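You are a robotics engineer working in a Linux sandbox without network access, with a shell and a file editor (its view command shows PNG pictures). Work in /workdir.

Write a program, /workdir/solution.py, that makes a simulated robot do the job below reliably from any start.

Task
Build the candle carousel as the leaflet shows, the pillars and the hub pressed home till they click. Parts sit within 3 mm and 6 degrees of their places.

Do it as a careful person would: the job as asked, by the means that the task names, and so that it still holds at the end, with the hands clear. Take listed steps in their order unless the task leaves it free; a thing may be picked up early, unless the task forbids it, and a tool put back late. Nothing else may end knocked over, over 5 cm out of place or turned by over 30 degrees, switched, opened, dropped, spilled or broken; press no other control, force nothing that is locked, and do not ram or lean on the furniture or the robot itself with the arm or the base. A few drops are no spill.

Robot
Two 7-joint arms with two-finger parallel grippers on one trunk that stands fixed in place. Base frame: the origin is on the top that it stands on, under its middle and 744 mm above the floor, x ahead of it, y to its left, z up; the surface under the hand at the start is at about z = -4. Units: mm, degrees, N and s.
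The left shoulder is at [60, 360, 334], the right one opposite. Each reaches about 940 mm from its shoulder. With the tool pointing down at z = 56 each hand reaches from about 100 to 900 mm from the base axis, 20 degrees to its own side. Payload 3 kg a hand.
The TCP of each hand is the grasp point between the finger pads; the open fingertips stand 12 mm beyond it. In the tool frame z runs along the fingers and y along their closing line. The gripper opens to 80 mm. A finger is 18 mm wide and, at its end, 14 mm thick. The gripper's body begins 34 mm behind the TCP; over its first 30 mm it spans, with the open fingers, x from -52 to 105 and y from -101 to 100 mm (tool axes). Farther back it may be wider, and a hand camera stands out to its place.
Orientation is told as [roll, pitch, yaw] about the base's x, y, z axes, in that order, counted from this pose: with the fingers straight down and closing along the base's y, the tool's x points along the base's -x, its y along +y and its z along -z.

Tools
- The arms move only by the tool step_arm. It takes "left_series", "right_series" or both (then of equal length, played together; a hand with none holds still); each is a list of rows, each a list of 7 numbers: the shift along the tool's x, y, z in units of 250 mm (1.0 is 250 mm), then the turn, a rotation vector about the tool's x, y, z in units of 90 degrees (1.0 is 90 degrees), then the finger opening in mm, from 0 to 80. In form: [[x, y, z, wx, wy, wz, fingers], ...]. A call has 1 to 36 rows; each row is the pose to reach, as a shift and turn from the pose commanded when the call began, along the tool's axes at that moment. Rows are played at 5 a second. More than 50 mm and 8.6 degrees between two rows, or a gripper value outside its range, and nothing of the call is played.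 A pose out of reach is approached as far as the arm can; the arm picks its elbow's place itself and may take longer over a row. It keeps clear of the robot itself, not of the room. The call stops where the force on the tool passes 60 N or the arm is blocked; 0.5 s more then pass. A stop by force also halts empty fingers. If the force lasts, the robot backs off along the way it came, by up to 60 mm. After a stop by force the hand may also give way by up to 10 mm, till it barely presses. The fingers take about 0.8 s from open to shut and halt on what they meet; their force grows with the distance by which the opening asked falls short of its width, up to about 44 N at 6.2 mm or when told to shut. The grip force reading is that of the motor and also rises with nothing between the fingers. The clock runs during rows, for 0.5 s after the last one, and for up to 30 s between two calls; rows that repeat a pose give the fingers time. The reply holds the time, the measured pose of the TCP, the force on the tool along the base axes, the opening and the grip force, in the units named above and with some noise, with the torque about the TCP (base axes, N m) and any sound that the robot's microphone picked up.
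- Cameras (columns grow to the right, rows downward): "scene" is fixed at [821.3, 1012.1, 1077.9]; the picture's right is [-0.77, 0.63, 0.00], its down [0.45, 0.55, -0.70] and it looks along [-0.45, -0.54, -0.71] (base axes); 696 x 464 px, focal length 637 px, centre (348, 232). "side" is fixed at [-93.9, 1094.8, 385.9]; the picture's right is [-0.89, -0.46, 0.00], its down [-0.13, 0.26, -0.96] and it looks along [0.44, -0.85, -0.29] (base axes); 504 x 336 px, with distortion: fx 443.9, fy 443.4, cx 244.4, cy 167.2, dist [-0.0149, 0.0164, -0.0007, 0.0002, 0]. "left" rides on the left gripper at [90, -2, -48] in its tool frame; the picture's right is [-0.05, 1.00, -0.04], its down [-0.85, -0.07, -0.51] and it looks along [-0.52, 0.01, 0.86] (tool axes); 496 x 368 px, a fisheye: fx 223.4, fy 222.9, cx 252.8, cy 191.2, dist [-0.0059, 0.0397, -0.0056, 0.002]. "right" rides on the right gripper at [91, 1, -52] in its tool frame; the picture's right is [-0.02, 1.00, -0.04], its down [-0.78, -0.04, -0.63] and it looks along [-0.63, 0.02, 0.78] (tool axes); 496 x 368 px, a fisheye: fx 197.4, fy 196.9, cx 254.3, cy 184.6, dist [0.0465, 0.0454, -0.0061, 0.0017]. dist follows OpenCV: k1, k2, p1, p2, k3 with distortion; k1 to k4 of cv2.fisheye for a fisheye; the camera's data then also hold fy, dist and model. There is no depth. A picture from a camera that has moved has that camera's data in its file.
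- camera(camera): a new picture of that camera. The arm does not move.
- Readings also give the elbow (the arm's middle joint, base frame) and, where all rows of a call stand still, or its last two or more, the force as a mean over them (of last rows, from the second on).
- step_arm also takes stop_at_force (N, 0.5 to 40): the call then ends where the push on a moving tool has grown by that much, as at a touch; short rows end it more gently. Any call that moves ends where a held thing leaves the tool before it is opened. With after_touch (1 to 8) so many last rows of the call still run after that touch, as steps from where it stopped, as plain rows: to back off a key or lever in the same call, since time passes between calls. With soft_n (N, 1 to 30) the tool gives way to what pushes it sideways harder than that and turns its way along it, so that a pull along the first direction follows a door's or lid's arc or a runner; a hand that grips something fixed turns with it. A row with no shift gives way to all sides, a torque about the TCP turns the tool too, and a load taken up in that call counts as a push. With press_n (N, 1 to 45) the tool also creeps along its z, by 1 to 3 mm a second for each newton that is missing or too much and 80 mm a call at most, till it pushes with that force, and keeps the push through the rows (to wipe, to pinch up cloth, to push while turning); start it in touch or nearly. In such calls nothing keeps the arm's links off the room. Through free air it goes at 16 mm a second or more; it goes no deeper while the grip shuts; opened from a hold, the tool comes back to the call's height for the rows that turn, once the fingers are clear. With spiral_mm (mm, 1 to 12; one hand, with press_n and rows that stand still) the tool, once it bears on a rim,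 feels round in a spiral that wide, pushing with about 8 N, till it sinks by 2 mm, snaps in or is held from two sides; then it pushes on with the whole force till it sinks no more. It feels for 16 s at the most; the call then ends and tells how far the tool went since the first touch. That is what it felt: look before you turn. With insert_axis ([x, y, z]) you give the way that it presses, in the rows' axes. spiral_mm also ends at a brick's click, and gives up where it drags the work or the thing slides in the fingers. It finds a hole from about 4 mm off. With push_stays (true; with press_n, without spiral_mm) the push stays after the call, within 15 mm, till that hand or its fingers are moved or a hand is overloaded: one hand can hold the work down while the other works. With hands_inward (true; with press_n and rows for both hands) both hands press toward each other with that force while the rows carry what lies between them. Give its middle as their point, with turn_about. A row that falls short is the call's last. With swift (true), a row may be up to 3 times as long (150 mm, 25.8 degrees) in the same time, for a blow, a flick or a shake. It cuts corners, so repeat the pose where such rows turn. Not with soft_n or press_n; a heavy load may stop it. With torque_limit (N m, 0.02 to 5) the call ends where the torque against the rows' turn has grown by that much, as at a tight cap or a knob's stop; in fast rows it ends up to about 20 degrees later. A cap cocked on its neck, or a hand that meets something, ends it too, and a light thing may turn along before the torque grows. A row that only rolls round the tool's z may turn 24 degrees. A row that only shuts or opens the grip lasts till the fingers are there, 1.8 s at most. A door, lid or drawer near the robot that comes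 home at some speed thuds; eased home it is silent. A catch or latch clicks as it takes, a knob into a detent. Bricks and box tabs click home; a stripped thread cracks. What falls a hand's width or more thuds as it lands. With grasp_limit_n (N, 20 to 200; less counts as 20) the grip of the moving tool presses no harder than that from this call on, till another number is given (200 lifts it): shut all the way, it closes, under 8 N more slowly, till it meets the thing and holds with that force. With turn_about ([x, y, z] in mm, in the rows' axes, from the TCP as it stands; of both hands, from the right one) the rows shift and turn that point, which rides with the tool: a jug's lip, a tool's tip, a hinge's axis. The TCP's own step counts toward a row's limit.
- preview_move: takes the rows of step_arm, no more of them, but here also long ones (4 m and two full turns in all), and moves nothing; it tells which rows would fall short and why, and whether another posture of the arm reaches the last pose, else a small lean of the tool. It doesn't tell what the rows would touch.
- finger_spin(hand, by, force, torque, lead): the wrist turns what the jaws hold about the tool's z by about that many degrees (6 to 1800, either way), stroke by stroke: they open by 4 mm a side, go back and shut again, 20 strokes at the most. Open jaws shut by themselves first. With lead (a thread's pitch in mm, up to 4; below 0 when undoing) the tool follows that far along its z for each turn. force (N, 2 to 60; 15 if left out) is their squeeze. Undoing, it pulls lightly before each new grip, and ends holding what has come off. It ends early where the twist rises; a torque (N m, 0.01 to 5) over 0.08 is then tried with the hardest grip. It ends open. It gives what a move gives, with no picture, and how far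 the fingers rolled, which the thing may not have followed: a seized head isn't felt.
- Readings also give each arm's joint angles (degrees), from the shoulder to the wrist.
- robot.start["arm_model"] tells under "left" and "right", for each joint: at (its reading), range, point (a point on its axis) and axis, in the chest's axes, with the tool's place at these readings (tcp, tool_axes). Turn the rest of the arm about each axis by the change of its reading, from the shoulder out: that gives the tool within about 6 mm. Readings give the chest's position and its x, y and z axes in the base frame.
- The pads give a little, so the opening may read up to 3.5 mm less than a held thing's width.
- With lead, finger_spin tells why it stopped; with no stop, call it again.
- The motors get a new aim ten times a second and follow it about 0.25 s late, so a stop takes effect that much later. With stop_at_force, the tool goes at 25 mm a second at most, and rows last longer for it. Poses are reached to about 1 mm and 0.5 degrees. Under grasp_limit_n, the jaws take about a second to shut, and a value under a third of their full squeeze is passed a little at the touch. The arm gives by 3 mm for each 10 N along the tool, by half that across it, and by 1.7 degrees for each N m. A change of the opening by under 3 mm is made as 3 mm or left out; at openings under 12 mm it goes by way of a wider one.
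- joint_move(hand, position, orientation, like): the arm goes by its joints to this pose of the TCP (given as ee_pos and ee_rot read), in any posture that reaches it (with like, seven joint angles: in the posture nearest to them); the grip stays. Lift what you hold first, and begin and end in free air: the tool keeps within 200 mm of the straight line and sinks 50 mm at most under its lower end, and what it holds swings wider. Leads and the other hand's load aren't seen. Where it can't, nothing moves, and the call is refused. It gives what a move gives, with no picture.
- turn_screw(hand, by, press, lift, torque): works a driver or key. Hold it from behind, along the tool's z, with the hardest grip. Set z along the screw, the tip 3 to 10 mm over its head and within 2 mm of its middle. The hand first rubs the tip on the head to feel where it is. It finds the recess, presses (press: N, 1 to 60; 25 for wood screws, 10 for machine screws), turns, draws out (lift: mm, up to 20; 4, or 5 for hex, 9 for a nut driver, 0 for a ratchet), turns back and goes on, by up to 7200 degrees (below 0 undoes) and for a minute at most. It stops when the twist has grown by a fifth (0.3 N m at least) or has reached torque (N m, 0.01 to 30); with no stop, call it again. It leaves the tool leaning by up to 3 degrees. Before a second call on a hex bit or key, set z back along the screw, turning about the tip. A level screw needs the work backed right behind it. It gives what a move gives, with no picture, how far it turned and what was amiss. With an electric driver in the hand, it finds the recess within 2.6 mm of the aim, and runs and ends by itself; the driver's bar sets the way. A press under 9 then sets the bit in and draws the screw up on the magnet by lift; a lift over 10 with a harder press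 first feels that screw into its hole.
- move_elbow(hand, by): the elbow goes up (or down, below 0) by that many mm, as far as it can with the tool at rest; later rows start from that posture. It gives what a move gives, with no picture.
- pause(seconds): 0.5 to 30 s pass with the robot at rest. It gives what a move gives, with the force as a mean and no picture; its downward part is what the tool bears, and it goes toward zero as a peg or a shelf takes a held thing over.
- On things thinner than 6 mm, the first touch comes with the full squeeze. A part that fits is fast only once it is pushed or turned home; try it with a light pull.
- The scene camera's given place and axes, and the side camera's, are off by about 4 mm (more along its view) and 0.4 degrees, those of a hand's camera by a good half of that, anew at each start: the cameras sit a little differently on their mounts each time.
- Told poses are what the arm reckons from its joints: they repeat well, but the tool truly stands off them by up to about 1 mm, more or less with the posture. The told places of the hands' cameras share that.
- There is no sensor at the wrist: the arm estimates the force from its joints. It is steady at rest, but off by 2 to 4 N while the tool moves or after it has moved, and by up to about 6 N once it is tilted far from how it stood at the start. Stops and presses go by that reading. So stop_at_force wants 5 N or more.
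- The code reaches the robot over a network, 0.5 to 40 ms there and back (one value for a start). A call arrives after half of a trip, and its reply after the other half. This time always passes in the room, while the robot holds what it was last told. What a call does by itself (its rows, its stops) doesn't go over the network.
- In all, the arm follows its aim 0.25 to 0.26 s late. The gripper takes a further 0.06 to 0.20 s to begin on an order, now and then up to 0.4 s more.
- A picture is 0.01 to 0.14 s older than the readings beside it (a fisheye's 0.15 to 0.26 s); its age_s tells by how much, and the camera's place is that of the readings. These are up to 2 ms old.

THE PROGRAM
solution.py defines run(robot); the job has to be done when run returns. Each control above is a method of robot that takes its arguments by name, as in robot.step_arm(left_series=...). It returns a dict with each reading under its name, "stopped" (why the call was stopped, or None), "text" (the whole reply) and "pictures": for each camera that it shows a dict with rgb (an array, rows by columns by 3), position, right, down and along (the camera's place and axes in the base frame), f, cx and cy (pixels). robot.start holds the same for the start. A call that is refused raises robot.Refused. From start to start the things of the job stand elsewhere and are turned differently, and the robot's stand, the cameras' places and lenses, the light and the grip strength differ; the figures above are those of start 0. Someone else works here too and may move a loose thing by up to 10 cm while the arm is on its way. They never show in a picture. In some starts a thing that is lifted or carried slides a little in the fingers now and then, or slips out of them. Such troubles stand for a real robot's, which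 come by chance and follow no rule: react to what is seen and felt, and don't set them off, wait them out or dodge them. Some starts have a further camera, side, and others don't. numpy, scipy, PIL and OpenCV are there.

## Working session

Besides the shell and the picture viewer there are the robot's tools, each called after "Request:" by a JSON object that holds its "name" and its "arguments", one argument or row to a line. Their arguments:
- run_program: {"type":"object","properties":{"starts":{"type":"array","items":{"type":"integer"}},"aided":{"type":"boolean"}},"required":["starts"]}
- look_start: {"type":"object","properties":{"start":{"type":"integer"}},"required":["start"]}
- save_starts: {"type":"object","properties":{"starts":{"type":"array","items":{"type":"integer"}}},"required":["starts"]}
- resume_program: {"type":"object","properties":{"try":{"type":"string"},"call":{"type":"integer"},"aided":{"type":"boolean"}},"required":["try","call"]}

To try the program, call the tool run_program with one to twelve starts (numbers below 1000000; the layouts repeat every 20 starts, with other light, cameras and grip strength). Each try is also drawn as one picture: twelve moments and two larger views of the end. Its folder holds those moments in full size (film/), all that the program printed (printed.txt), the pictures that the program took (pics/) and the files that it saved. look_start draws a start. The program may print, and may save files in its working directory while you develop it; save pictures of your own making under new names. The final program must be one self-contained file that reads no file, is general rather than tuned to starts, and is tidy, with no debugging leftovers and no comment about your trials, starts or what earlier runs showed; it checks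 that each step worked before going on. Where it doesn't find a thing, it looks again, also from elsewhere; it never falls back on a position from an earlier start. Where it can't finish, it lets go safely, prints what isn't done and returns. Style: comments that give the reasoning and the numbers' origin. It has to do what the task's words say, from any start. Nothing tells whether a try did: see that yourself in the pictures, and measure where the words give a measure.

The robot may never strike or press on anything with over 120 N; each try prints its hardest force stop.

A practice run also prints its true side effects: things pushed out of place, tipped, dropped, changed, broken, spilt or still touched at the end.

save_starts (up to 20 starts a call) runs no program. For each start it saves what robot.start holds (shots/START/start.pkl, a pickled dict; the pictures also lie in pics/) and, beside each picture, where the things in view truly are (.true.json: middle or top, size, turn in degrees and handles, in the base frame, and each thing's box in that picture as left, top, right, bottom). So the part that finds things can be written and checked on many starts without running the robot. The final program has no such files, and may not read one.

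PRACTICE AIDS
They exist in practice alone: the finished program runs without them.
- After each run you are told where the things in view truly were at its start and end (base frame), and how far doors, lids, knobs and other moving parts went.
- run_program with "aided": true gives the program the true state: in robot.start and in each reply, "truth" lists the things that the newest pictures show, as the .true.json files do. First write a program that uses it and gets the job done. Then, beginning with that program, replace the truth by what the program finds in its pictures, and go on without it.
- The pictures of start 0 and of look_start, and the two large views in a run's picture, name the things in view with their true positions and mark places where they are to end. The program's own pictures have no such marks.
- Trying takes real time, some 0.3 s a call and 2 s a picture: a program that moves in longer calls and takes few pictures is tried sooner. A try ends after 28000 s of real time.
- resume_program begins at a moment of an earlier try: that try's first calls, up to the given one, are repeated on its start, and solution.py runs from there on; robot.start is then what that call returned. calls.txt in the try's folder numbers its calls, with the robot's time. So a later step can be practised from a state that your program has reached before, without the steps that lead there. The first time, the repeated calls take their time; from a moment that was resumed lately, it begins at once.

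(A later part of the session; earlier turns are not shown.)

```bash
cd /workdir/dev; export OMP_NUM_THREADS=1 OPENBLAS_NUM_THREADS=1; (python t12.py 1 2 3 5 6 > /tmp/o1 2>&1 &) ; python t12.py 7 8 9 12 19 > /tmp/o2 2>&1; sleep 10; cat /tmp/o1 /tmp/o2 | awk '/start/{s=$2;next}{a[$1]=a[$1] sprintf(" | %s/%s r%s e%s",$6,$11,$8,$13)}END{for(k in a)print k,a[k]}'; grep -h leaflet /tmp/o1 /tmp/o2 | cut -d'(' -f3-
```

```text
crown  | 0.95/0.32 r0 e30.5 | 0.92/0.27 r0 e31.3 | 0.98/0.23 r0 e2.0 | 0.94/0.27 r0 e30.1 | 0.97/0.26 r0 e30.2 | 0.19/0.17 r1 e674.2 | 0.96/0.22 r0 e1.5 | 0.99/0.30 r0 e1.1 | 0.93/0.26 r0 e30.1 | 0.94/0.24 r0 e31.0
spindle  | 0.87/0.38 r0 e1.7 | 0.85/0.39 r0 e2.1 | 0.83/0.16 r0 e0.7 | 0.93/0.35 r0 e1.4 | 0.82/0.21 r1 e1.3 | 0.75/0.23 r1 e1.1 | 0.81/0.22 r0 e0.5 | 0.83/0.48 r0 e1.5 | 0.76/0.35 r0 e3.4 | 0.77/0.24 r1 e2.1
bell  | 0.35/0.31 r3 e13.2 | 0.95/0.52 r0 e0.9 | 0.95/0.21 r3 e0.6 | 0.61/0.43 r3 e1.0 | 0.45/0.39 r4 e793.8 | 0.88/0.56 r1 e1.6 | 0.91/0.33 r6 e0.3 | 0.95/0.61 r3 e1.5 | 0.91/0.30 r0 e1.0 | 0.88/0.54 r5 e1.2
pillar  | 0.70/0.30 r2 e0.0 | 0.89/0.20 r2 e0.0 | 0.77/0.18 r2 e0.0 | 0.90/0.23 r2 e0.0 | 0.29/0.26 r7 e0.0 | 0.59/0.14 r2 e0.0 | 0.86/0.52 r2 e0.0 | 0.18/0.16 r6 e0.0 | 0.22/0.20 r5 e0.0 | 0.93/0.17 r2 e0.0
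vane  | 0.88/0.52 r5 e1.6 | 0.88/0.38 r5 e1.1 | 0.88/0.43 r5 e1.4 | 0.87/0.44 r5 e1.5 | 0.42/0.40 r7 e747.5 | 0.30/0.24 r7 e38.5 | 0.88/0.37 r5 e1.2 | 0.45/0.45 r6 e767.3 | 0.48/0.46 r5 e772.5 | 0.48/0.42 r9 e820.0
base  | 0.98/0.13 r0 e2.1 | 0.96/0.11 r0 e2.1 | 0.93/0.11 r0 e2.1 | 0.96/0.11 r0 e2.0 | 0.97/0.15 r0 e1.8 | 0.95/0.13 r0 e1.3 | 0.95/0.09 r0 e2.1 | 0.97/0.12 r0 e1.6 | 0.89/0.12 r0 e1.8 | 0.93/0.12 r0 e2.0
hub  | 0.96/0.36 r0 e0.0 | 0.98/0.46 r0 e0.0 | 0.96/0.51 r0 e0.0 | 0.97/0.31 r0 e0.0 | 0.98/0.31 r0 e0.0 | 0.97/0.22 r0 e0.0 | 0.96/0.42 r0 e0.0 | 0.97/0.59 r0 e0.0 | 0.98/0.35 r0 e0.0 | 0.96/0.51 r0 e0.0
leaflet  | 0.80/0.17 r2 e0.0 | 0.69/0.14 r1 e0.0 | 0.79/0.14 r0 e0.0 | 0.14/0.13 r5 e0.0 | 0.14/0.13 r1 e0.0 | 0.11/0.11 r2 e0.0 | 0.75/0.18 r2 e0.0 | 0.79/0.15 r4 e0.0 | 0.17/0.15 r5 e0.0 | 0.63/0.15 r0 e0.0
candle  | 0.89/0.26 r2 e1.5 | 0.78/0.34 r2 e1.9 | 0.76/0.39 r2 e1.4 | 0.81/0.18 r2 e1.6 | 0.50/0.43 r13 e324.0 | 0.19/0.00 r8 e621.3 | 0.74/0.29 r2 e2.5 | 0.78/0.30 r2 e1.3 | 0.74/0.32 r2 e1.7 | 0.79/0.21 r2 e1.0
tree  | 0.85/0.59 r0 e1.2 | 0.96/0.13 r0 e1.7 | 0.95/0.36 r0 e0.9 | 0.88/0.30 r0 e1.0 | 0.89/0.35 r0 e1.3 | 0.89/0.16 r0 e0.7 | 0.90/0.28 r0 e1.0 | 0.93/0.29 r0 e1.8 | 0.88/0.36 r0 e2.1 | 0.90/0.33 r0 e1.7
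disc  | 0.98/0.15 r0 e0.6 | 0.95/0.16 r0 e1.4 | 0.95/0.11 r0 e0.5 | 0.95/0.23 r0 e1.1 | 0.94/0.17 r0 e1.0 | 0.97/0.14 r0 e0.6 | 0.94/0.12 r0 e0.4 | 0.96/0.14 r0 e1.6 | 0.96/0.11 r0 e1.6 | 0.98/0.13 r0 e1.4
toadstool  | 0.91/0.30 r1 e1.5 | 0.75/0.30 r4 e1.1 | 0.82/0.36 r0 e1.1 | 0.87/0.23 r5 e1.4 | 0.37/0.27 r6 e121.6 | 0.85/0.22 r1 e1.1 | 0.41/0.41 r2 e536.4 | 0.79/0.28 r1 e1.4 | 0.72/0.51 r1 e2.3 | 0.41/0.30 r1 e6.7
[535.38,  43.59,  -3.19]), -3)
[564.01,  23.97,  -2.64]), 6)
[558.71, -13.14,  -5.78]), 3)
[358.  , 163.78,  -6.68]), -17)
[225.7 ,  70.77,  -1.41]), 2)
[ 361.79, -347.9 ,    1.62]), -13)
[556.82, -35.21,  -7.21]), -1)
[576.21,  -8.86, -10.68]), 0)
[457.68, 189.38,  -6.19]), 20)
[555.99, -14.7 ,  -3.35]), -6)
```

```bash
cd /workdir && cat >> src/e_parts.py <<'EOF'


def hand_shape(opening, lens):
    """All that rides on the tool, for clearances; lens is the camera's place in the tool's frame."""
    solids = hull("white", [(sx * x, sy * y, z) for sx in (-1, 1) for sy in (-1, 1)
                            for x, y, z in ((16, 102, -34), (21, 104, -45), (23, 104, -92), (20, 95, -102))])
    for side in (-1, 1):
        def section(x, ys, z):
            return [(sx * x, side * (opening / 2 + y), z) for sx in (-1, 1) for y in ys]
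        solids += hull("white", section(9, (0, 14.5), -6) + section(9, (0, 14.5), 10) + section(7, (0, 14.5), 12))
        solids += hull("white", section(9, (6, 14.5), -6) + section(10.5, (6, 26), -25) + section(10.5, (6, 26), -34))
    solids += box("dark", (-52, -20), (-20, 20), (-90, -45))  # a box on the gripper's back
    solids += hull("dark", [lens + (x, y, z) for x, z in ((-16, -5), (4, 8), (25, -16), (5, -32)) for y in (-14, 14)])
    solids += hull("dark", [end + (0, y, z) for end in (vec(25, 0, -94), lens + (-6, 0, -19))
                            for y in (-6, 6) for z in (-6, 6)])  # the camera's stalk
    solids += rod("white", 33, -112, -90) + rod("white", 46, -190, -112)  # flange and wrist
    solids += box("dark", (40, 88), (-18, 18), (-150, -118), upright((0, 0, 0), 45))  # the wrist's handle
    return Shape(solids)
EOF
cd dev; rm -f ../v/a.png; python - <<'EOF'
from lab import *
ims=[]
for n,cam in ((0,'scene'),(3,'scene'),(0,'side'),(5,'scene')):
    s=pickle.load(open(f'../shots/{n}/start.pkl','rb')); p=s['pictures'][cam]; F=camera_pose(p); k=950/p['rgb'].shape[1]
    im=cv2.resize(p['rgb'][:,:,::-1],None,fx=k,fy=k,interpolation=cv2.INTER_CUBIC)
    def pr(P):
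        c=apply(inverse(F),P); return k*(c[...,:2]/c[...,2:]*p['f']+(p['cx'],p['cy'])),k*p['f']/c[...,2]
    def ball(P,r,col=(0,255,0)):
        q,f=pr(P)
        if f>0: cv2.circle(im,tuple(q.astype(int)),int(r*f),col,1,cv2.LINE_AA)
    for h in ('left','right'):
        ch=Chain(s['arm_model'][h],pose(s['chest position'])); T,P,A=ch.forward(vec(*s[h+'_joint angles']))
        H=hand_shape(80,apply(inverse(T),s['pictures'][h]['position']))
        for a,b in H.edges: cv2.line(im,*[tuple(pr(apply(T,e))[0].astype(int)) for e in (a,b)],(0,0,255),1,cv2.LINE_AA)
        ball(P[0],110); ball(P[3],80); ball(P[4],75); ball(P[6]-107*T[:3,2],60); ball(P[0]*(1,1,.3),90)
    for z in range(0,900,150): ball(vec(60,0,z),45,(255,0,0))
    ims.append(im)
save(ims,'../v/a.png',2)
EOF
```

```text
(no output)
```

View /workdir/v/a.png

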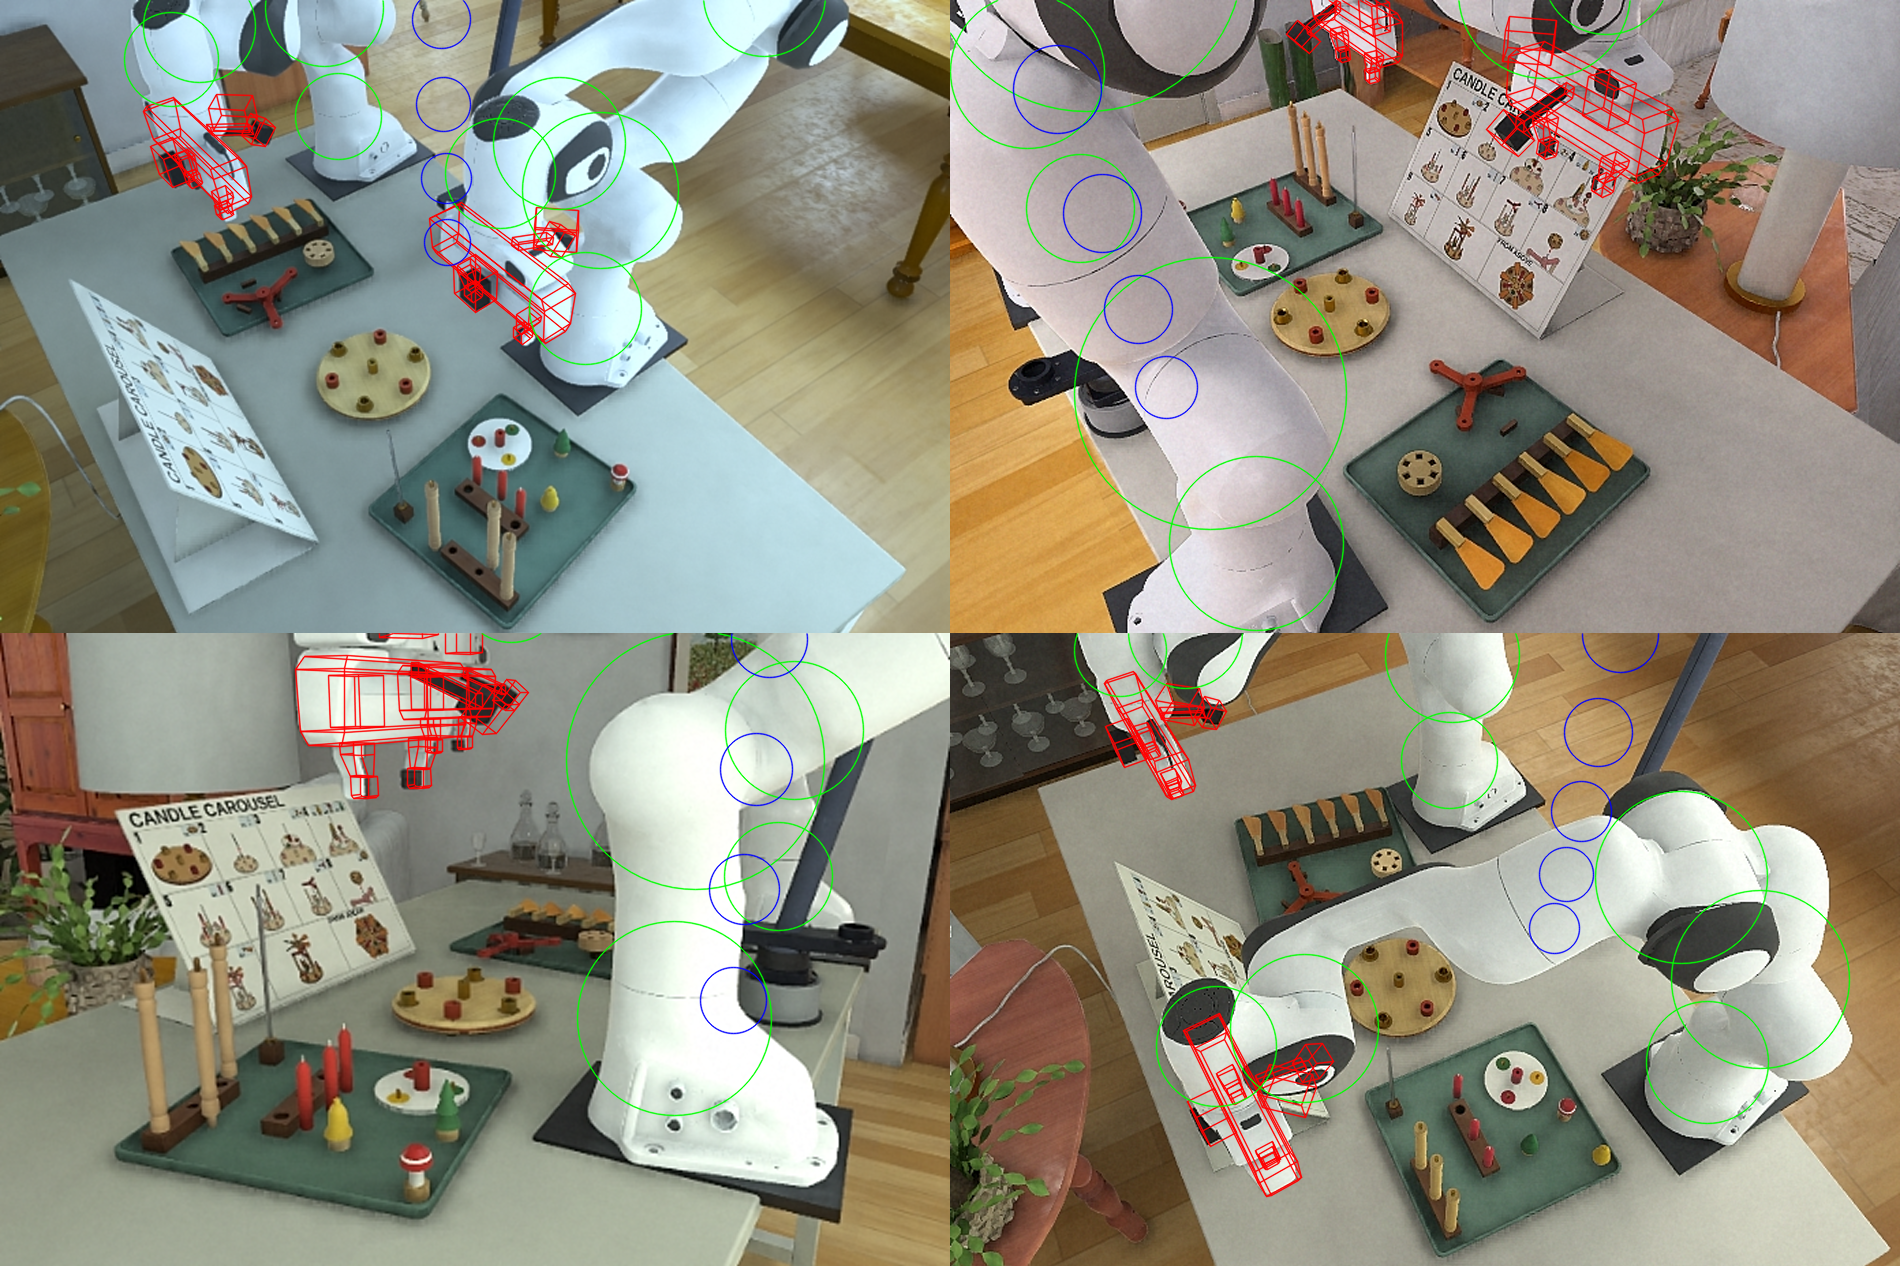

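```bash
cd /workdir && sed -i 's/(-150, -118), upright((0, 0, 0), 45))/(-150, -116), upright((0, 0, 0), -135))/' src/e_parts.py && cat > src/g_world.py <<'EOF'


# ---------------------------------------------------------------------------
# What is known of the table: every thing's pose, found in pictures
# ---------------------------------------------------------------------------
TRAY_FLOOR = 4.8  # above the table
# How many there are of each. They are sought in this order: the bold ones explain their colours first.
COUNTS = {"base": 1, "disc": 1, "crown": 1, "hub": 1, "vane": 6, "pillar": 3, "tree": 1, "candle": 3,
          "toadstool": 1, "bell": 1, "spindle": 1, "leaflet": 1}
# After this turn about its axis a thing looks the same. The others are round.
PERIODS = {"base": 120, "crown": 120, "hub": 60, "disc": 360, "vane": 360, "leaflet": 360}
SEEN = 0.55  # things that are there agree with their outline by 0.7 or more, look-alikes by under 0.5


class Thing:
    """It lies loose (no parent), is held (an arm) or is mounted on another thing."""

    def __init__(self, kind, shape, T):
        self.kind, self.shape = kind, shape
        self.parent, self.local, self.seat = None, T, None

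    @property
    def pose(self):
        return self.local if self.parent is None else self.parent.pose @ self.local

    @pose.setter
    def pose(self, T):
        self.local = T if self.parent is None else inverse(self.parent.pose) @ T

    @property
    def middle(self):
        return apply(self.pose, self.shape.middle)

    def attach(self, parent, seat=None):
        T = self.pose
        self.parent, self.seat = parent, seat
        self.pose = T

    def rides_on(self, other):
        return self is other or (isinstance(self.parent, Thing) and self.parent.rides_on(other))


def nearest(views, point, count=3):
    shown = [view for view in views if view.shows(view.pixels(point))]
    return sorted(shown, key=lambda view: norm(view.eye - point))[:count]


class World:
    def __init__(self):
        self.things = []
        self.table = -4.0  # as the task says; the base then tells it better
        self.resize(0.96)

    def resize(self, scale):
        self.scale = scale
        self.shapes = {kind: Shape(solids, 1 if kind == "leaflet" else scale) for kind, solids in SOLIDS.items()}
        for thing in self.things:
            thing.shape = self.shapes[thing.kind]

    def all(self, kind):
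        return [thing for thing in self.things if thing.kind == kind]

    def the(self, kind):
        if not self.all(kind):
            raise Failed(f"the {kind} was not found")
        return self.all(kind)[0]

    def resting(self, without=()):
        """The things that no hand holds."""
        return [thing for thing in self.things
                if thing not in without and (thing.parent is None or isinstance(thing.parent, Thing))]

    def solids(self, without=()):
        return [(thing.shape, thing.pose) for thing in self.resting(without)]

    def obstacles(self, without=()):
        """Balls (x, y, z, radius) that cover the things."""
        balls = [np.zeros((0, 4))]
        steadied = any(crown.seat for crown in self.all("crown"))
        for thing in self.resting(without):
            points, radius = thing.shape.skin, 0
            if thing.kind == "leaflet":
                points, radius = apply(SHEET, grid([0], range(-207, 208, 18), range(0, 300, 17))), 8
            elif thing.kind == "spindle" and thing.seat and not steadied:
                radius = 0.03 * points[:, 2]  # it wobbles in its bearing by about 2 degrees
            balls.append(np.c_[apply(thing.pose, points), np.zeros(len(points)) + radius])
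        return np.vstack(balls)

    def stances(self, kind):
        """The poses, over the origin, in which this kind of thing is laid out."""
        foot = {"base": 0, "leaflet": 0, "crown": 11, "vane": 13.2}.get(kind, TRAY_FLOOR)  # on rests, in a rack
        lean = {"spindle": 2.5, "vane": 2}.get(kind, 0)  # the play in their holes
        if kind == "leaflet":
            yaws = range(-24, 25, 4)
        elif kind in PERIODS:
            yaws = range(0, PERIODS[kind], 10 if kind in ("disc", "hub") else 6)
        else:
            yaws = range(0, 360, 30) if lean else [0]
        return [pose(UP * (self.table + foot), turn(UP * yaw) @ turn((0, lean, 0))) for yaw in yaws]

    def sight_loose(self, kind, views, guess, without=(), reach=5.0):
        shape = self.shapes[kind]
        middle = apply(guess, shape.middle)
        doubt = (6, 6, 3, 3, 3, 10)
        if kind == "leaflet":
            doubt, reach = (15, 15, 3, 1, 1, 6), 3 * reach
        elif kind == "crown":  # it often lies askew, on a rest or the tray's rim
            doubt, reach = (6, 6, 6, 8, 8, 10), 1.6 * reach
        elif kind == "base":
            doubt = (6, 6, 3, 0, 0, 10)
        views = nearest(views, middle, 6 if kind == "leaflet" else 3)
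        return Sighting([(shape, np.eye(4))], views, guess, doubt, self.solids(without), pose(middle), reach=reach)

    def is_free(self, shape, T, without=()):
        """Whether a shape can be at T without reaching into a known thing."""
        for other, place in self.solids(without):
            if norm(apply(place, other.middle) - apply(T, shape.middle)) < other.radius + shape.radius:
                for a, b, into in ((shape, other, inverse(place) @ T), (other, shape, inverse(T) @ place)):
                    if b.distance(apply(into, [point for point, _ in a.core])).min() < -1:
                        return False
        return True

    def search(self, kind, views, centre, radius, count=1, without=(), stances=None):
        """Up to count poses near centre at which a thing of this kind is seen that isn't known yet."""
        shape, found, tried = self.shapes[kind], [], 0
        for guess in likely_places(shape, views, stances or self.stances(kind), centre, radius):
            if not self.is_free(shape, guess, without):
                continue
            seen = self.sight_loose(kind, views, guess, without)
            if 0.3 < seen.agreement < 0.8:
                seen = self.sight_loose(kind, views, seen.pose, without)
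            if seen.agreement > SEEN and self.is_free(shape, seen.pose, without):
                found.append(seen)
            found.sort(key=lambda seen: -seen.agreement)
            middles = [apply(seen.pose, shape.middle) for seen in found]
            found = [seen for k, seen in enumerate(found)
                     if all(norm(middles[k] - better) > (30 if kind == "vane" else 12) for better in middles[:k])]
            tried += 1
            if tried > 20 + count or sum(seen.agreement > 0.75 for seen in found) >= count:
                break
        return [seen.pose for seen in found[:count]]

    def add_missing(self, views, kinds=COUNTS):
        """Seeks all over the table what hasn't been found yet; tells whether all is known then."""
        for kind in kinds:
            missing = COUNTS[kind] - len(self.all(kind))
            if missing:
                # The leaflet stands behind the base; the parts lie anywhere within the arms' reach.
                area = (self.the("base").middle + (330, 0, 0), 260) if kind == "leaflet" else (vec(350, 0, 0), 760)
                self.things += [Thing(kind, self.shapes[kind], T) for T in self.search(kind, views, *area, missing)]
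        return all(len(self.all(kind)) == COUNTS[kind] for kind in kinds)

    def is_gone(self, thing, view):
        """Whether the view shows plainly that a thing is no longer where it was."""
        if norm(thing.middle - view.eye) > 420:
            return False
        line = Outline(view, thing.shape, thing.pose, self.solids([thing]) + view.load)
        if len(line.points) < max(15, 0.4 * line.whole):
            return False
        scores, count = line.scores(moved_copies(thing.pose, grid(range(-4, 5), range(-4, 5), [0])), count=50)
        return scores.max() < 0.3 * count

    def sight_mounted(self, thing, views):
        """The base, or a part on it, together with the parts that are fixed to that one."""
        fixed = [other for other in self.things
                 if other.parent is thing and (thing.kind != "base" or other.kind == "pillar")]
        members = [(thing.shape, np.eye(4))] + [(other.shape, other.local) for other in fixed]
        others, guess = self.solids([thing, *fixed]), thing.pose
        if thing.kind == "base":
            return Sighting(members, views, guess, (6, 6, 0.1, 0, 0, 5), others, reach=5)
        if thing.kind in ("disc", "hub"):  # they spin freely, so every turn is tried
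            guess = thing.seat.pose
            poses = np.array([guess @ upright((0, 0, 0), yaw) for yaw in range(0, 360, 3)])
            score = np.zeros(len(poses))
            for view in views:
                for shape, offset in members:
                    for point, paint in shape.core:
                        at = view.pixels(poses[:, :3, :3] @ apply(offset, point) + poses[:, :3, 3])
                        score += view.shows(at) * View.sample(view.patches(paint), at)
            guess = poses[score.argmax()]
        doubt = (1.5, 1.5, 0.7, 1.5, 1.5, 6) if thing.kind in ("disc", "hub") else (1.5, 1.5, 2, 2, 2, 4)
        return Sighting(members, views, guess, doubt, others, reach=5)
EOF
cat > src/h_arm.py <<'EOF'


# ---------------------------------------------------------------------------
# An arm: its readings, its clearance from things, and moves that keep that clearance
# ---------------------------------------------------------------------------
CAMERA_POST = np.array([(20, 0, 40, 65), (-20, 0, 200, 45), (-60, 0, 360, 45)], float)  # between the shoulders
TRAVEL_GAP = 22  # kept from everything on the way, where the path is known less well than at its ends


class Slipped(Failed):
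    """The part has left the fingers."""


class Arm:
    def __init__(self, robot, name, world):
        self.robot, self.name, self.world = robot, name, world
        self.side = 1 if name == "left" else -1
        self.other = None
        start = robot.start
        chest = pose(start["chest position"], np.array(start["chest axes"], float).T)
        self.chain = Chain(start["arm_model"][name], chest)
        self.read(start)
        self.opening = 80.0
        self.camera = Camera(start["pictures"][name], self.pose)
        self._hands = {}

    def read(self, reply):
        axes = Rotation.from_euler("xyz", reply[self.name + "_ee_rot"], degrees=True).as_matrix()
        self.pose = pose(reply[self.name + "_ee_pos"], axes @ FINGERS_DOWN)
        self.joints = vec(*reply[self.name + "_joint angles"])
        self.force = vec(*reply[self.name + "_wrist_force"])
        self.width = reply[self.name + "_gripper_width"]

    def call(self, control, **arguments):
        try:
            reply = getattr(self.robot, control)(**arguments)
        except self.robot.Refused as refusal:
            raise Failed(f"{control} was refused: {refusal}") from None
        self.read(reply)
        self.other.read(reply)
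        # The thinnest part, the spindle, reads 3.5 mm or more.
        if self.held and self.width < 2:
            raise Slipped(f"the {self.held.kind} left the fingers")
        return reply

    @property
    def held(self):
        return next((thing for thing in self.world.things if thing.parent is self), None)

    def look(self):
        self.call("pause", seconds=0.5)  # a picture is up to 0.26 s older than its readings
        view = View(self.camera, self.robot.camera(camera=self.name)["pictures"][self.name], self.width)
        view.load = [(self.held.shape, self.held.pose)] if self.held else []
        return view

    def line(self, goal, speed=150.0, dwell=0, **options):
        """Moves straight to goal at speed (mm/s), then stands for dwell rows. Returns the reply."""
        step = inverse(self.pose) @ goal
        shift, rotvec = step[:3, 3], turn_of(step[:3, :3])
        count = int(np.clip(np.ceil(max(5 * norm(shift) / speed, norm(rotvec) / 8)), 1, 36 - dwell))
        shares = [*np.arange(1, count + 1) / count] + [1] * dwell
        rows = [np.r_[share * shift / 250, share * rotvec / 90, self.opening].tolist() for share in shares]
        return self.call("step_arm", **{self.name + "_series": rows}, **options)

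    def move(self, goal, speed=150.0):
        """A straight move through free air."""
        stopped = self.line(goal, speed)["stopped"]
        if stopped:
            self.call("pause", seconds=1)  # emptied fingers need this long to show it
            raise Failed(f"the {self.name} arm stopped: {stopped}")

    def feel(self, goal, speed=25.0, force=7.0):
        """A slow straight move that ends at a touch; tells whether there was one."""
        return bool(self.line(goal, speed, stop_at_force=force)["stopped"])

    def grip(self, opening, **options):
        self.opening = float(np.clip(opening, 0, 80))
        self.line(self.pose, dwell=1, **options)

    def hand(self, opening):
        key = round(opening), *self.camera.mount[:3, 3].round()
        if key not in self._hands:
            self._hands[key] = hand_shape(key[0], vec(*key[1:]))
        return self._hands[key]

    def links(self, joints):
        """Balls that cover the forearm and the wrist, and the tool's pose."""
        tool, points, axes = self.chain.forward(joints)
        elbow, wrist, cheek = points[3], points[4], points[4] - 75 * axes[5]
        balls = [(*elbow, 85), (*wrist, 75), (*cheek, 62), (*apply(tool, (0, 0, -215)), 62)]
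        return np.array(balls + [(*(elbow + share * (cheek - elbow)), 70) for share in (0.25, 0.5, 0.75)]), tool

    def surroundings(self, without=()):
        """Balls that cover all that this arm must keep off: things, the post, the shoulders, the other arm."""
        columns = [(*arm.chain.shoulder[:2], z, radius) for arm in (self, self.other)
                   for z, radius in ((30, 85), (110, 75), (190, 75), (arm.chain.shoulder[2], 100))]
        hand = apply(self.other.pose, self.other.hand(80).skin[::6])
        return np.vstack([self.world.obstacles(without), CAMERA_POST, columns,
                          self.other.links(self.other.joints)[0], np.c_[hand, np.full(len(hand), 30)]])

    def gap(self, shape, T, balls):
        """How far a shape at T stays from the balls and from the trays' floor."""
        near = balls[norm(balls[:, :3] - apply(T, shape.middle)) - balls[:, 3] < shape.radius + 30]
        floor = apply(T, shape.skin)[:, 2].min() - self.world.table - TRAY_FLOOR
        return (shape.distance(apply(inverse(T), near[:, :3])) - near[:, 3]).min(initial=floor)

    def link_gap(self, joints, balls):
        return min((norm(balls[:, :3] - link[:3]) - balls[:, 3]).min(initial=link[2] - self.world.table) - link[3]
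                   for link in self.links(joints)[0])

    def is_clear(self, joints, balls):
        tool = self.chain.forward(joints)[0]
        return (self.gap(self.hand(self.width), tool, balls) > TRAVEL_GAP and self.link_gap(joints, balls) > 5
                and not (self.held and self.gap(self.held.shape, tool @ self.held.local, balls) < TRAVEL_GAP))

    def ways_up(self, joints, balls):
        """Postures straight above this one that are clear of everything, as (rise, joints)."""
        tool, found = self.chain.forward(joints)[0], []
        for rise in (0, 40, 80, 130, 190, 250, 320):
            joints = self.chain.solve(shifted(tool, UP * rise), joints) if rise else joints
            if joints is None:
                break
            if self.is_clear(joints, balls):
                found.append((rise, joints))
        return found

    def route(self, goal, postures):
        """The lowest way to goal: (rise here, rise there, the posture there), or None."""
        balls = self.surroundings()
        exits = self.ways_up(self.joints, balls)
        for posture in postures:
            pairs = [(here, there) for there in self.ways_up(posture, balls) for here in exits]
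            for (rise, first), (drop, last) in sorted(pairs, key=lambda pair: np.hypot(pair[0][0], pair[1][0])):
                shares = np.linspace(0, 1, 3 + int(np.abs((last - first) * (2, 2, 2, 2, 1, 1, 0.5)).max() / 4))
                if all(self.is_clear(first + share * (last - first), balls) for share in [*shares[3::4], *shares]):
                    return rise, drop, last
        return None

    def travel(self, goal, posture=None):
        """Rises as far as needed, crosses over by the joints and comes straight down to goal."""
        way = self.route(goal, self.chain.postures(goal) if posture is None else [posture])
        if way is None:
            raise Failed(f"the {self.name} arm has no free way to {goal[:3, 3].round()}")
        rise, _, last = way
        if rise:
            self.move(shifted(self.pose, UP * rise))
        # Short legs keep the robot's own path close to the one that was checked.
        first = self.joints
        legs = 1 + int(np.abs((last - first) * (1, 1, 1, 1, 1, 1, 0.5)).max() / 80)
        for leg in range(1, legs + 1):
            joints = first + (last - first) * leg / legs
            T = self.chain.forward(joints)[0]
            angles = Rotation.from_matrix(T[:3, :3] @ FINGERS_DOWN).as_euler("xyz", degrees=True)
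            reply = self.call("joint_move", hand=self.name, position=T[:3, 3].tolist(),
                              orientation=angles.tolist(), like=joints.tolist())
            if reply["stopped"]:
                self.call("pause", seconds=1)
                raise Failed(f"the {self.name} arm stopped: {reply['stopped']}")
        if norm(goal[:3, 3] - self.pose[:3, 3]) > 3:
            self.move(goal)

    def park(self):
        """Makes room for the other arm: high up, far out on its own side."""
        goal = pose((330, 620 * self.side, 430), tool_axes(40 * self.side))
        if norm(goal[:3, 3] - self.pose[:3, 3]) > 30:
            self.travel(goal)

    def viewpoint(self, eye, yaw, tilt):
        """The tool's pose that brings the camera to eye."""
        axes = tool_axes(yaw, tilt)
        return pose(eye - axes @ self.camera.mount[:3, 3], axes)

    def look_from(self, choices):
        """A view from the first of these tool poses that can be reached, else None."""
        for goal in choices:
            balls = self.surroundings()
            postures = [joints for joints in self.chain.postures(goal) if self.is_clear(joints, balls)]
            if postures and self.route(goal, postures[:1]):
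                self.travel(goal, postures[0])
                return self.look()
        return None

    def look_around(self, point, distance=260.0, sides=(-50, 50)):
        """Views of a point from above, one from each side (degrees off the line from the shoulder)."""
        heading, views = bearing(point - self.chain.shoulder), []
        for side in sides:
            # Along this ray of the tool's frame the camera looks well past the fingers.
            ray = unit(vec(-0.4, 0, 1))
            choices = (self.viewpoint(point - far * (tool_axes(heading + yaw, tilt) @ ray), heading + yaw, tilt)
                       for far in (distance, distance + 70, distance + 150)
                       for yaw, tilt in ((side, 0), (1.7 * side, 0), (side, 15), (side / 2, 40)))
            views.append(self.look_from(choices))
        return [view for view in views if view]
EOF
python - <<'EOF'
s=open('/workdir/src/e_parts.py').read()
s=s.replace('''    """An A3 sheet that leans back by 32.5 degrees, with its boldest drawings as ellipses."""
    sheet = pose((0, 0, 8), turn((0, 32.5, 0)))
''','''    """An A3 sheet on its stand, with its boldest drawings as ellipses."""
''').replace('(0, 297), sheet)','(0, 297), SHEET)').replace('apply(sheet,','apply(SHEET,').replace('''("green", 270)}''','''("green", 270)}
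SHEET = pose((0, 0, 8), turn((0, 32.5, 0)))  # the leaflet leans back''')
open('/workdir/src/e_parts.py','w').write(s)
s=open('/workdir/src/f_vision.py').read()
s=s.replace("self.visible = max(len(line.points) / line.whole for line in lines[::len(members)])","self.visible = max((len(line.points) / line.whole for line in lines[::len(members)]), default=0)")
open('/workdir/src/f_vision.py','w').write(s)
EOF
df -h /workdir | tail -1; du -sh runs; head -5 runs/007_start0/calls.txt | cut -c1-150; ls runs/007_start0/pics | head -12 | tr '\n' ' '
```

```text
/dev/vda        252G  1.9G   80G   3% /
327M	runs
1 2.1 s step_arm
2 3.1 s pause
3 3.1 s camera
4 5.4 s step_arm
5 6.4 s pause
000_left.json 000_left.png 000_right.json 000_right.png 000_scene.json 000_scene.png 000_side.json 000_side.png 003_left.json 003_left.png 007_right.json 007_right.png 
```

```bash
cd /workdir && ls -la src dev && cat src/a_head.py src/b_geom.py src/c_kin.py
```

```text
dev:
total 100
drwxr-xr-x 2 agent agent 4096 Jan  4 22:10 .
drwxr-xr-x 9 agent agent 4096 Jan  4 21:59 ..
-rw-r--r-- 1 agent agent 3408 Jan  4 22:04 bundle.py
-rw-r--r-- 1 agent agent 1432 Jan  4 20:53 cam.py
-rw-r--r-- 1 agent agent 2531 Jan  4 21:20 e1.py
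-rw-r--r-- 1 agent agent 1368 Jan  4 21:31 e2.py
-rw-r--r-- 1 agent agent 2579 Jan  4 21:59 e3.py
-rw-r--r-- 1 agent agent 4977 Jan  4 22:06 lab.py
-rw-r--r-- 1 agent agent  602 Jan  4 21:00 sheet.py
-rw-r--r-- 1 agent agent 1799 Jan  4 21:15 t1.py
-rw-r--r-- 1 agent agent 5134 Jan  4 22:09 t10.py
-rw-r--r-- 1 agent agent 1063 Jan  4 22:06 t11.py
-rw-r--r-- 1 agent agent 2001 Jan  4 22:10 t12.py
-rw-r--r-- 1 agent agent  401 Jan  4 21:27 t2.py
-rw-r--r-- 1 agent agent 1106 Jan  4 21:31 t3.py
-rw-r--r-- 1 agent agent  311 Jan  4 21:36 t4.py
-rw-r--r-- 1 agent agent 1126 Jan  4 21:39 t5.py
-rw-r--r-- 1 agent agent 3524 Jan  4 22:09 t6.py
-rw-r--r-- 1 agent agent 1072 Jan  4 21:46 t7.py
-rw-r--r-- 1 agent agent  204 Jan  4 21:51 t8.py
-rw-r--r-- 1 agent agent 1535 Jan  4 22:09 t9.py
-rw-r--r-- 1 agent agent 1920 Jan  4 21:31 x_arm.py
-rw-r--r-- 1 agent agent 1623 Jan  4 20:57 x_lib.py

src:
total 80
drwxr-xr-x 2 agent agent  4096 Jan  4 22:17 .
drwxr-xr-x 9 agent agent  4096 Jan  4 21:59 ..
-rw-r--r-- 1 agent agent   225 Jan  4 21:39 a_head.py
-rw-r--r-- 1 agent agent  2294 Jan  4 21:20 b_geom.py
-rw-r--r-- 1 agent agent  3204 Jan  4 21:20 c_kin.py
-rw-r--r-- 1 agent agent  7479 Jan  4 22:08 d_solid.py
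-rw-r--r-- 1 agent agent  5749 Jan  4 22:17 e_parts.py
-rw-r--r-- 1 agent agent 17757 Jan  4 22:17 f_vision.py
-rw-r--r-- 1 agent agent  9168 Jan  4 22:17 g_world.py
-rw-r--r-- 1 agent agent 10049 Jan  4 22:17 h_arm.py
"""Builds the candle carousel of the leaflet with two arms and their hand cameras."""
import cv2
import numpy as np
from scipy import ndimage
from scipy.spatial import ConvexHull
from scipy.spatial.transform import Rotation


# ---------------------------------------------------------------------------
# Poses: 4 x 4 matrices, lengths in mm, angles in degrees
# ---------------------------------------------------------------------------
UP = np.array([0.0, 0.0, 1.0])
FINGERS_DOWN = np.diag([-1.0, 1.0, -1.0])  # the tool's axes at roll = pitch = yaw = 0


class Failed(Exception):
    """A step did not work; the text says what was seen or felt."""


def vec(*values):
    return np.array(values, float)


def norm(v):
    return np.linalg.norm(v, axis=-1)


def unit(v):
    return v / np.maximum(norm(v), 1e-9)[..., None]


def wrap(angle, period=360.0):
    return (angle + period / 2) % period - period / 2


def polar(radius, angle, z=0.0):
    return vec(radius * np.cos(np.radians(angle)), radius * np.sin(np.radians(angle)), z)


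def bearing(v):
    return np.degrees(np.arctan2(v[1], v[0]))


def angle_between(a, b):
    return np.degrees(np.arccos(np.clip(unit(a) @ unit(b), -1, 1)))


def turn(rotvec):
    return cv2.Rodrigues(np.radians(np.asarray(rotvec, float)))[0]


def turn_of(matrix):
    return Rotation.from_matrix(matrix).as_rotvec(degrees=True)


def turn_onto(a, b):
    """The smallest rotation that takes direction a to direction b."""
    return turn(unit(np.cross(a, b)) * angle_between(a, b))


def pose(position=(0, 0, 0), axes=None):
    T = np.eye(4)
    T[:3, 3] = position
    if axes is not None:
        T[:3, :3] = axes
    return T


def upright(position, yaw=0.0):
    return pose(position, turn(UP * yaw))


def inverse(T):
    return pose(-T[:3, :3].T @ T[:3, 3], T[:3, :3].T)


def apply(T, points):
    return np.asarray(points, float) @ T[:3, :3].T + T[:3, 3]


def shifted(T, by):
    return pose(T[:3, 3] + by, T[:3, :3])


def between(A, B, share):
    """The pose that share of the straight way from A to B."""
    rotvec = turn_of(A[:3, :3].T @ B[:3, :3])
    return pose(A[:3, 3] + share * (B[:3, 3] - A[:3, 3]), A[:3, :3] @ turn(share * rotvec))


def lean_of(T):
    return angle_between(T[:3, 2], UP)


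def tool_axes(yaw, tilt=0.0):
    """Fingers down, tilted about their closing line (above 0 the camera rises), then yawed.

    At yaw 0 the camera is on the robot's side of the fingers.
    """
    return turn(UP * yaw) @ turn((0, tilt, 0)) @ FINGERS_DOWN


class Chain:
    """An arm's kinematics, from robot.start["arm_model"]; it serves to choose postures."""

    def __init__(self, model, chest):
        self.zero = np.array(model["at"], float)
        self.low, self.high = np.array(model["range"], float).T
        self.points = apply(chest, model["point"])
        self.axes = unit(np.array(model["axis"], float) @ chest[:3, :3].T)
        tool = Rotation.from_matrix(np.array(model["tool_axes"], float).T).as_matrix()
        self.tool = chest @ pose(model["tcp"], tool)
        self.shoulder = self.points[0]

    def forward(self, joints):
        """The tool's pose, and a point on each joint's axis with that axis."""
        R, t = np.eye(3), np.zeros(3)
        points, axes = np.empty((7, 3)), np.empty((7, 3))
        for i, change in enumerate(joints - self.zero):
            points[i], axes[i] = R @ self.points[i] + t, R @ self.axes[i]
            R = R @ turn(self.axes[i] * change)
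            t = points[i] - R @ self.points[i]
        return pose(t, R) @ self.tool, points, axes

    def margin(self, joints):
        return min((joints - self.low).min(), (self.high - joints).min())

    def solve(self, goal, seed):
        """Joints near seed that reach goal, or None.

        The spare freedom keeps the elbow up (third joint near 0) and the joints off their limits.
        """
        joints = np.array(seed, float)
        for step in range(60):
            T, points, axes = self.forward(joints)
            # 300 mm of shift count like one radian of turn.
            miss = np.r_[(goal[:3, 3] - T[:3, 3]) / 300, cv2.Rodrigues(goal[:3, :3] @ T[:3, :3].T)[0].ravel()]
            if step > 14 and norm(miss) < 0.002:
                return joints
            J = np.vstack([np.cross(axes, T[:3, 3] - points).T / 300, axes.T])
            back = J.T @ np.linalg.inv(J @ J.T + 0.002 * np.eye(6))
            change = np.degrees(back @ miss)
            if step < 14:
                wish = 0.5 * (np.maximum(self.low + 20 - joints, 0) - np.maximum(joints + 20 - self.high, 0))
                wish[2] -= 0.4 * joints[2]
                change += wish - back @ (J @ wish)
            change *= min(1.0, 25 / max(np.abs(change).max(), 1e-9))
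            joints = np.clip(joints + change, self.low + 1, self.high - 1)
        return None

    def postures(self, goal):
        """The distinct elbow-up postures that reach goal, the least twisted forearm first."""
        found = []
        heading = bearing(goal[:3, 3] - 200 * goal[:3, 2] - self.shoulder) * self.axes[0, 2]
        for twist in (0, 100, -100):
            seed = vec(heading, 0, 0, 130, twist, 60, -45)
            # The last joint only rolls the tool, so its seed follows from the roll that is missing.
            T, _, axes = self.forward(seed)
            x_axis = turn_onto(goal[:3, 2], T[:3, 2]) @ goal[:3, 0]
            seed[6] += np.degrees(np.arctan2(np.cross(T[:3, 0], x_axis) @ axes[6], T[:3, 0] @ x_axis))
            joints = self.solve(goal, seed)
            if joints is not None and all(np.abs(joints - other).max() > 30 for other in found):
                found.append(joints)
        return sorted(found, key=lambda joints: abs(joints[4]))
```

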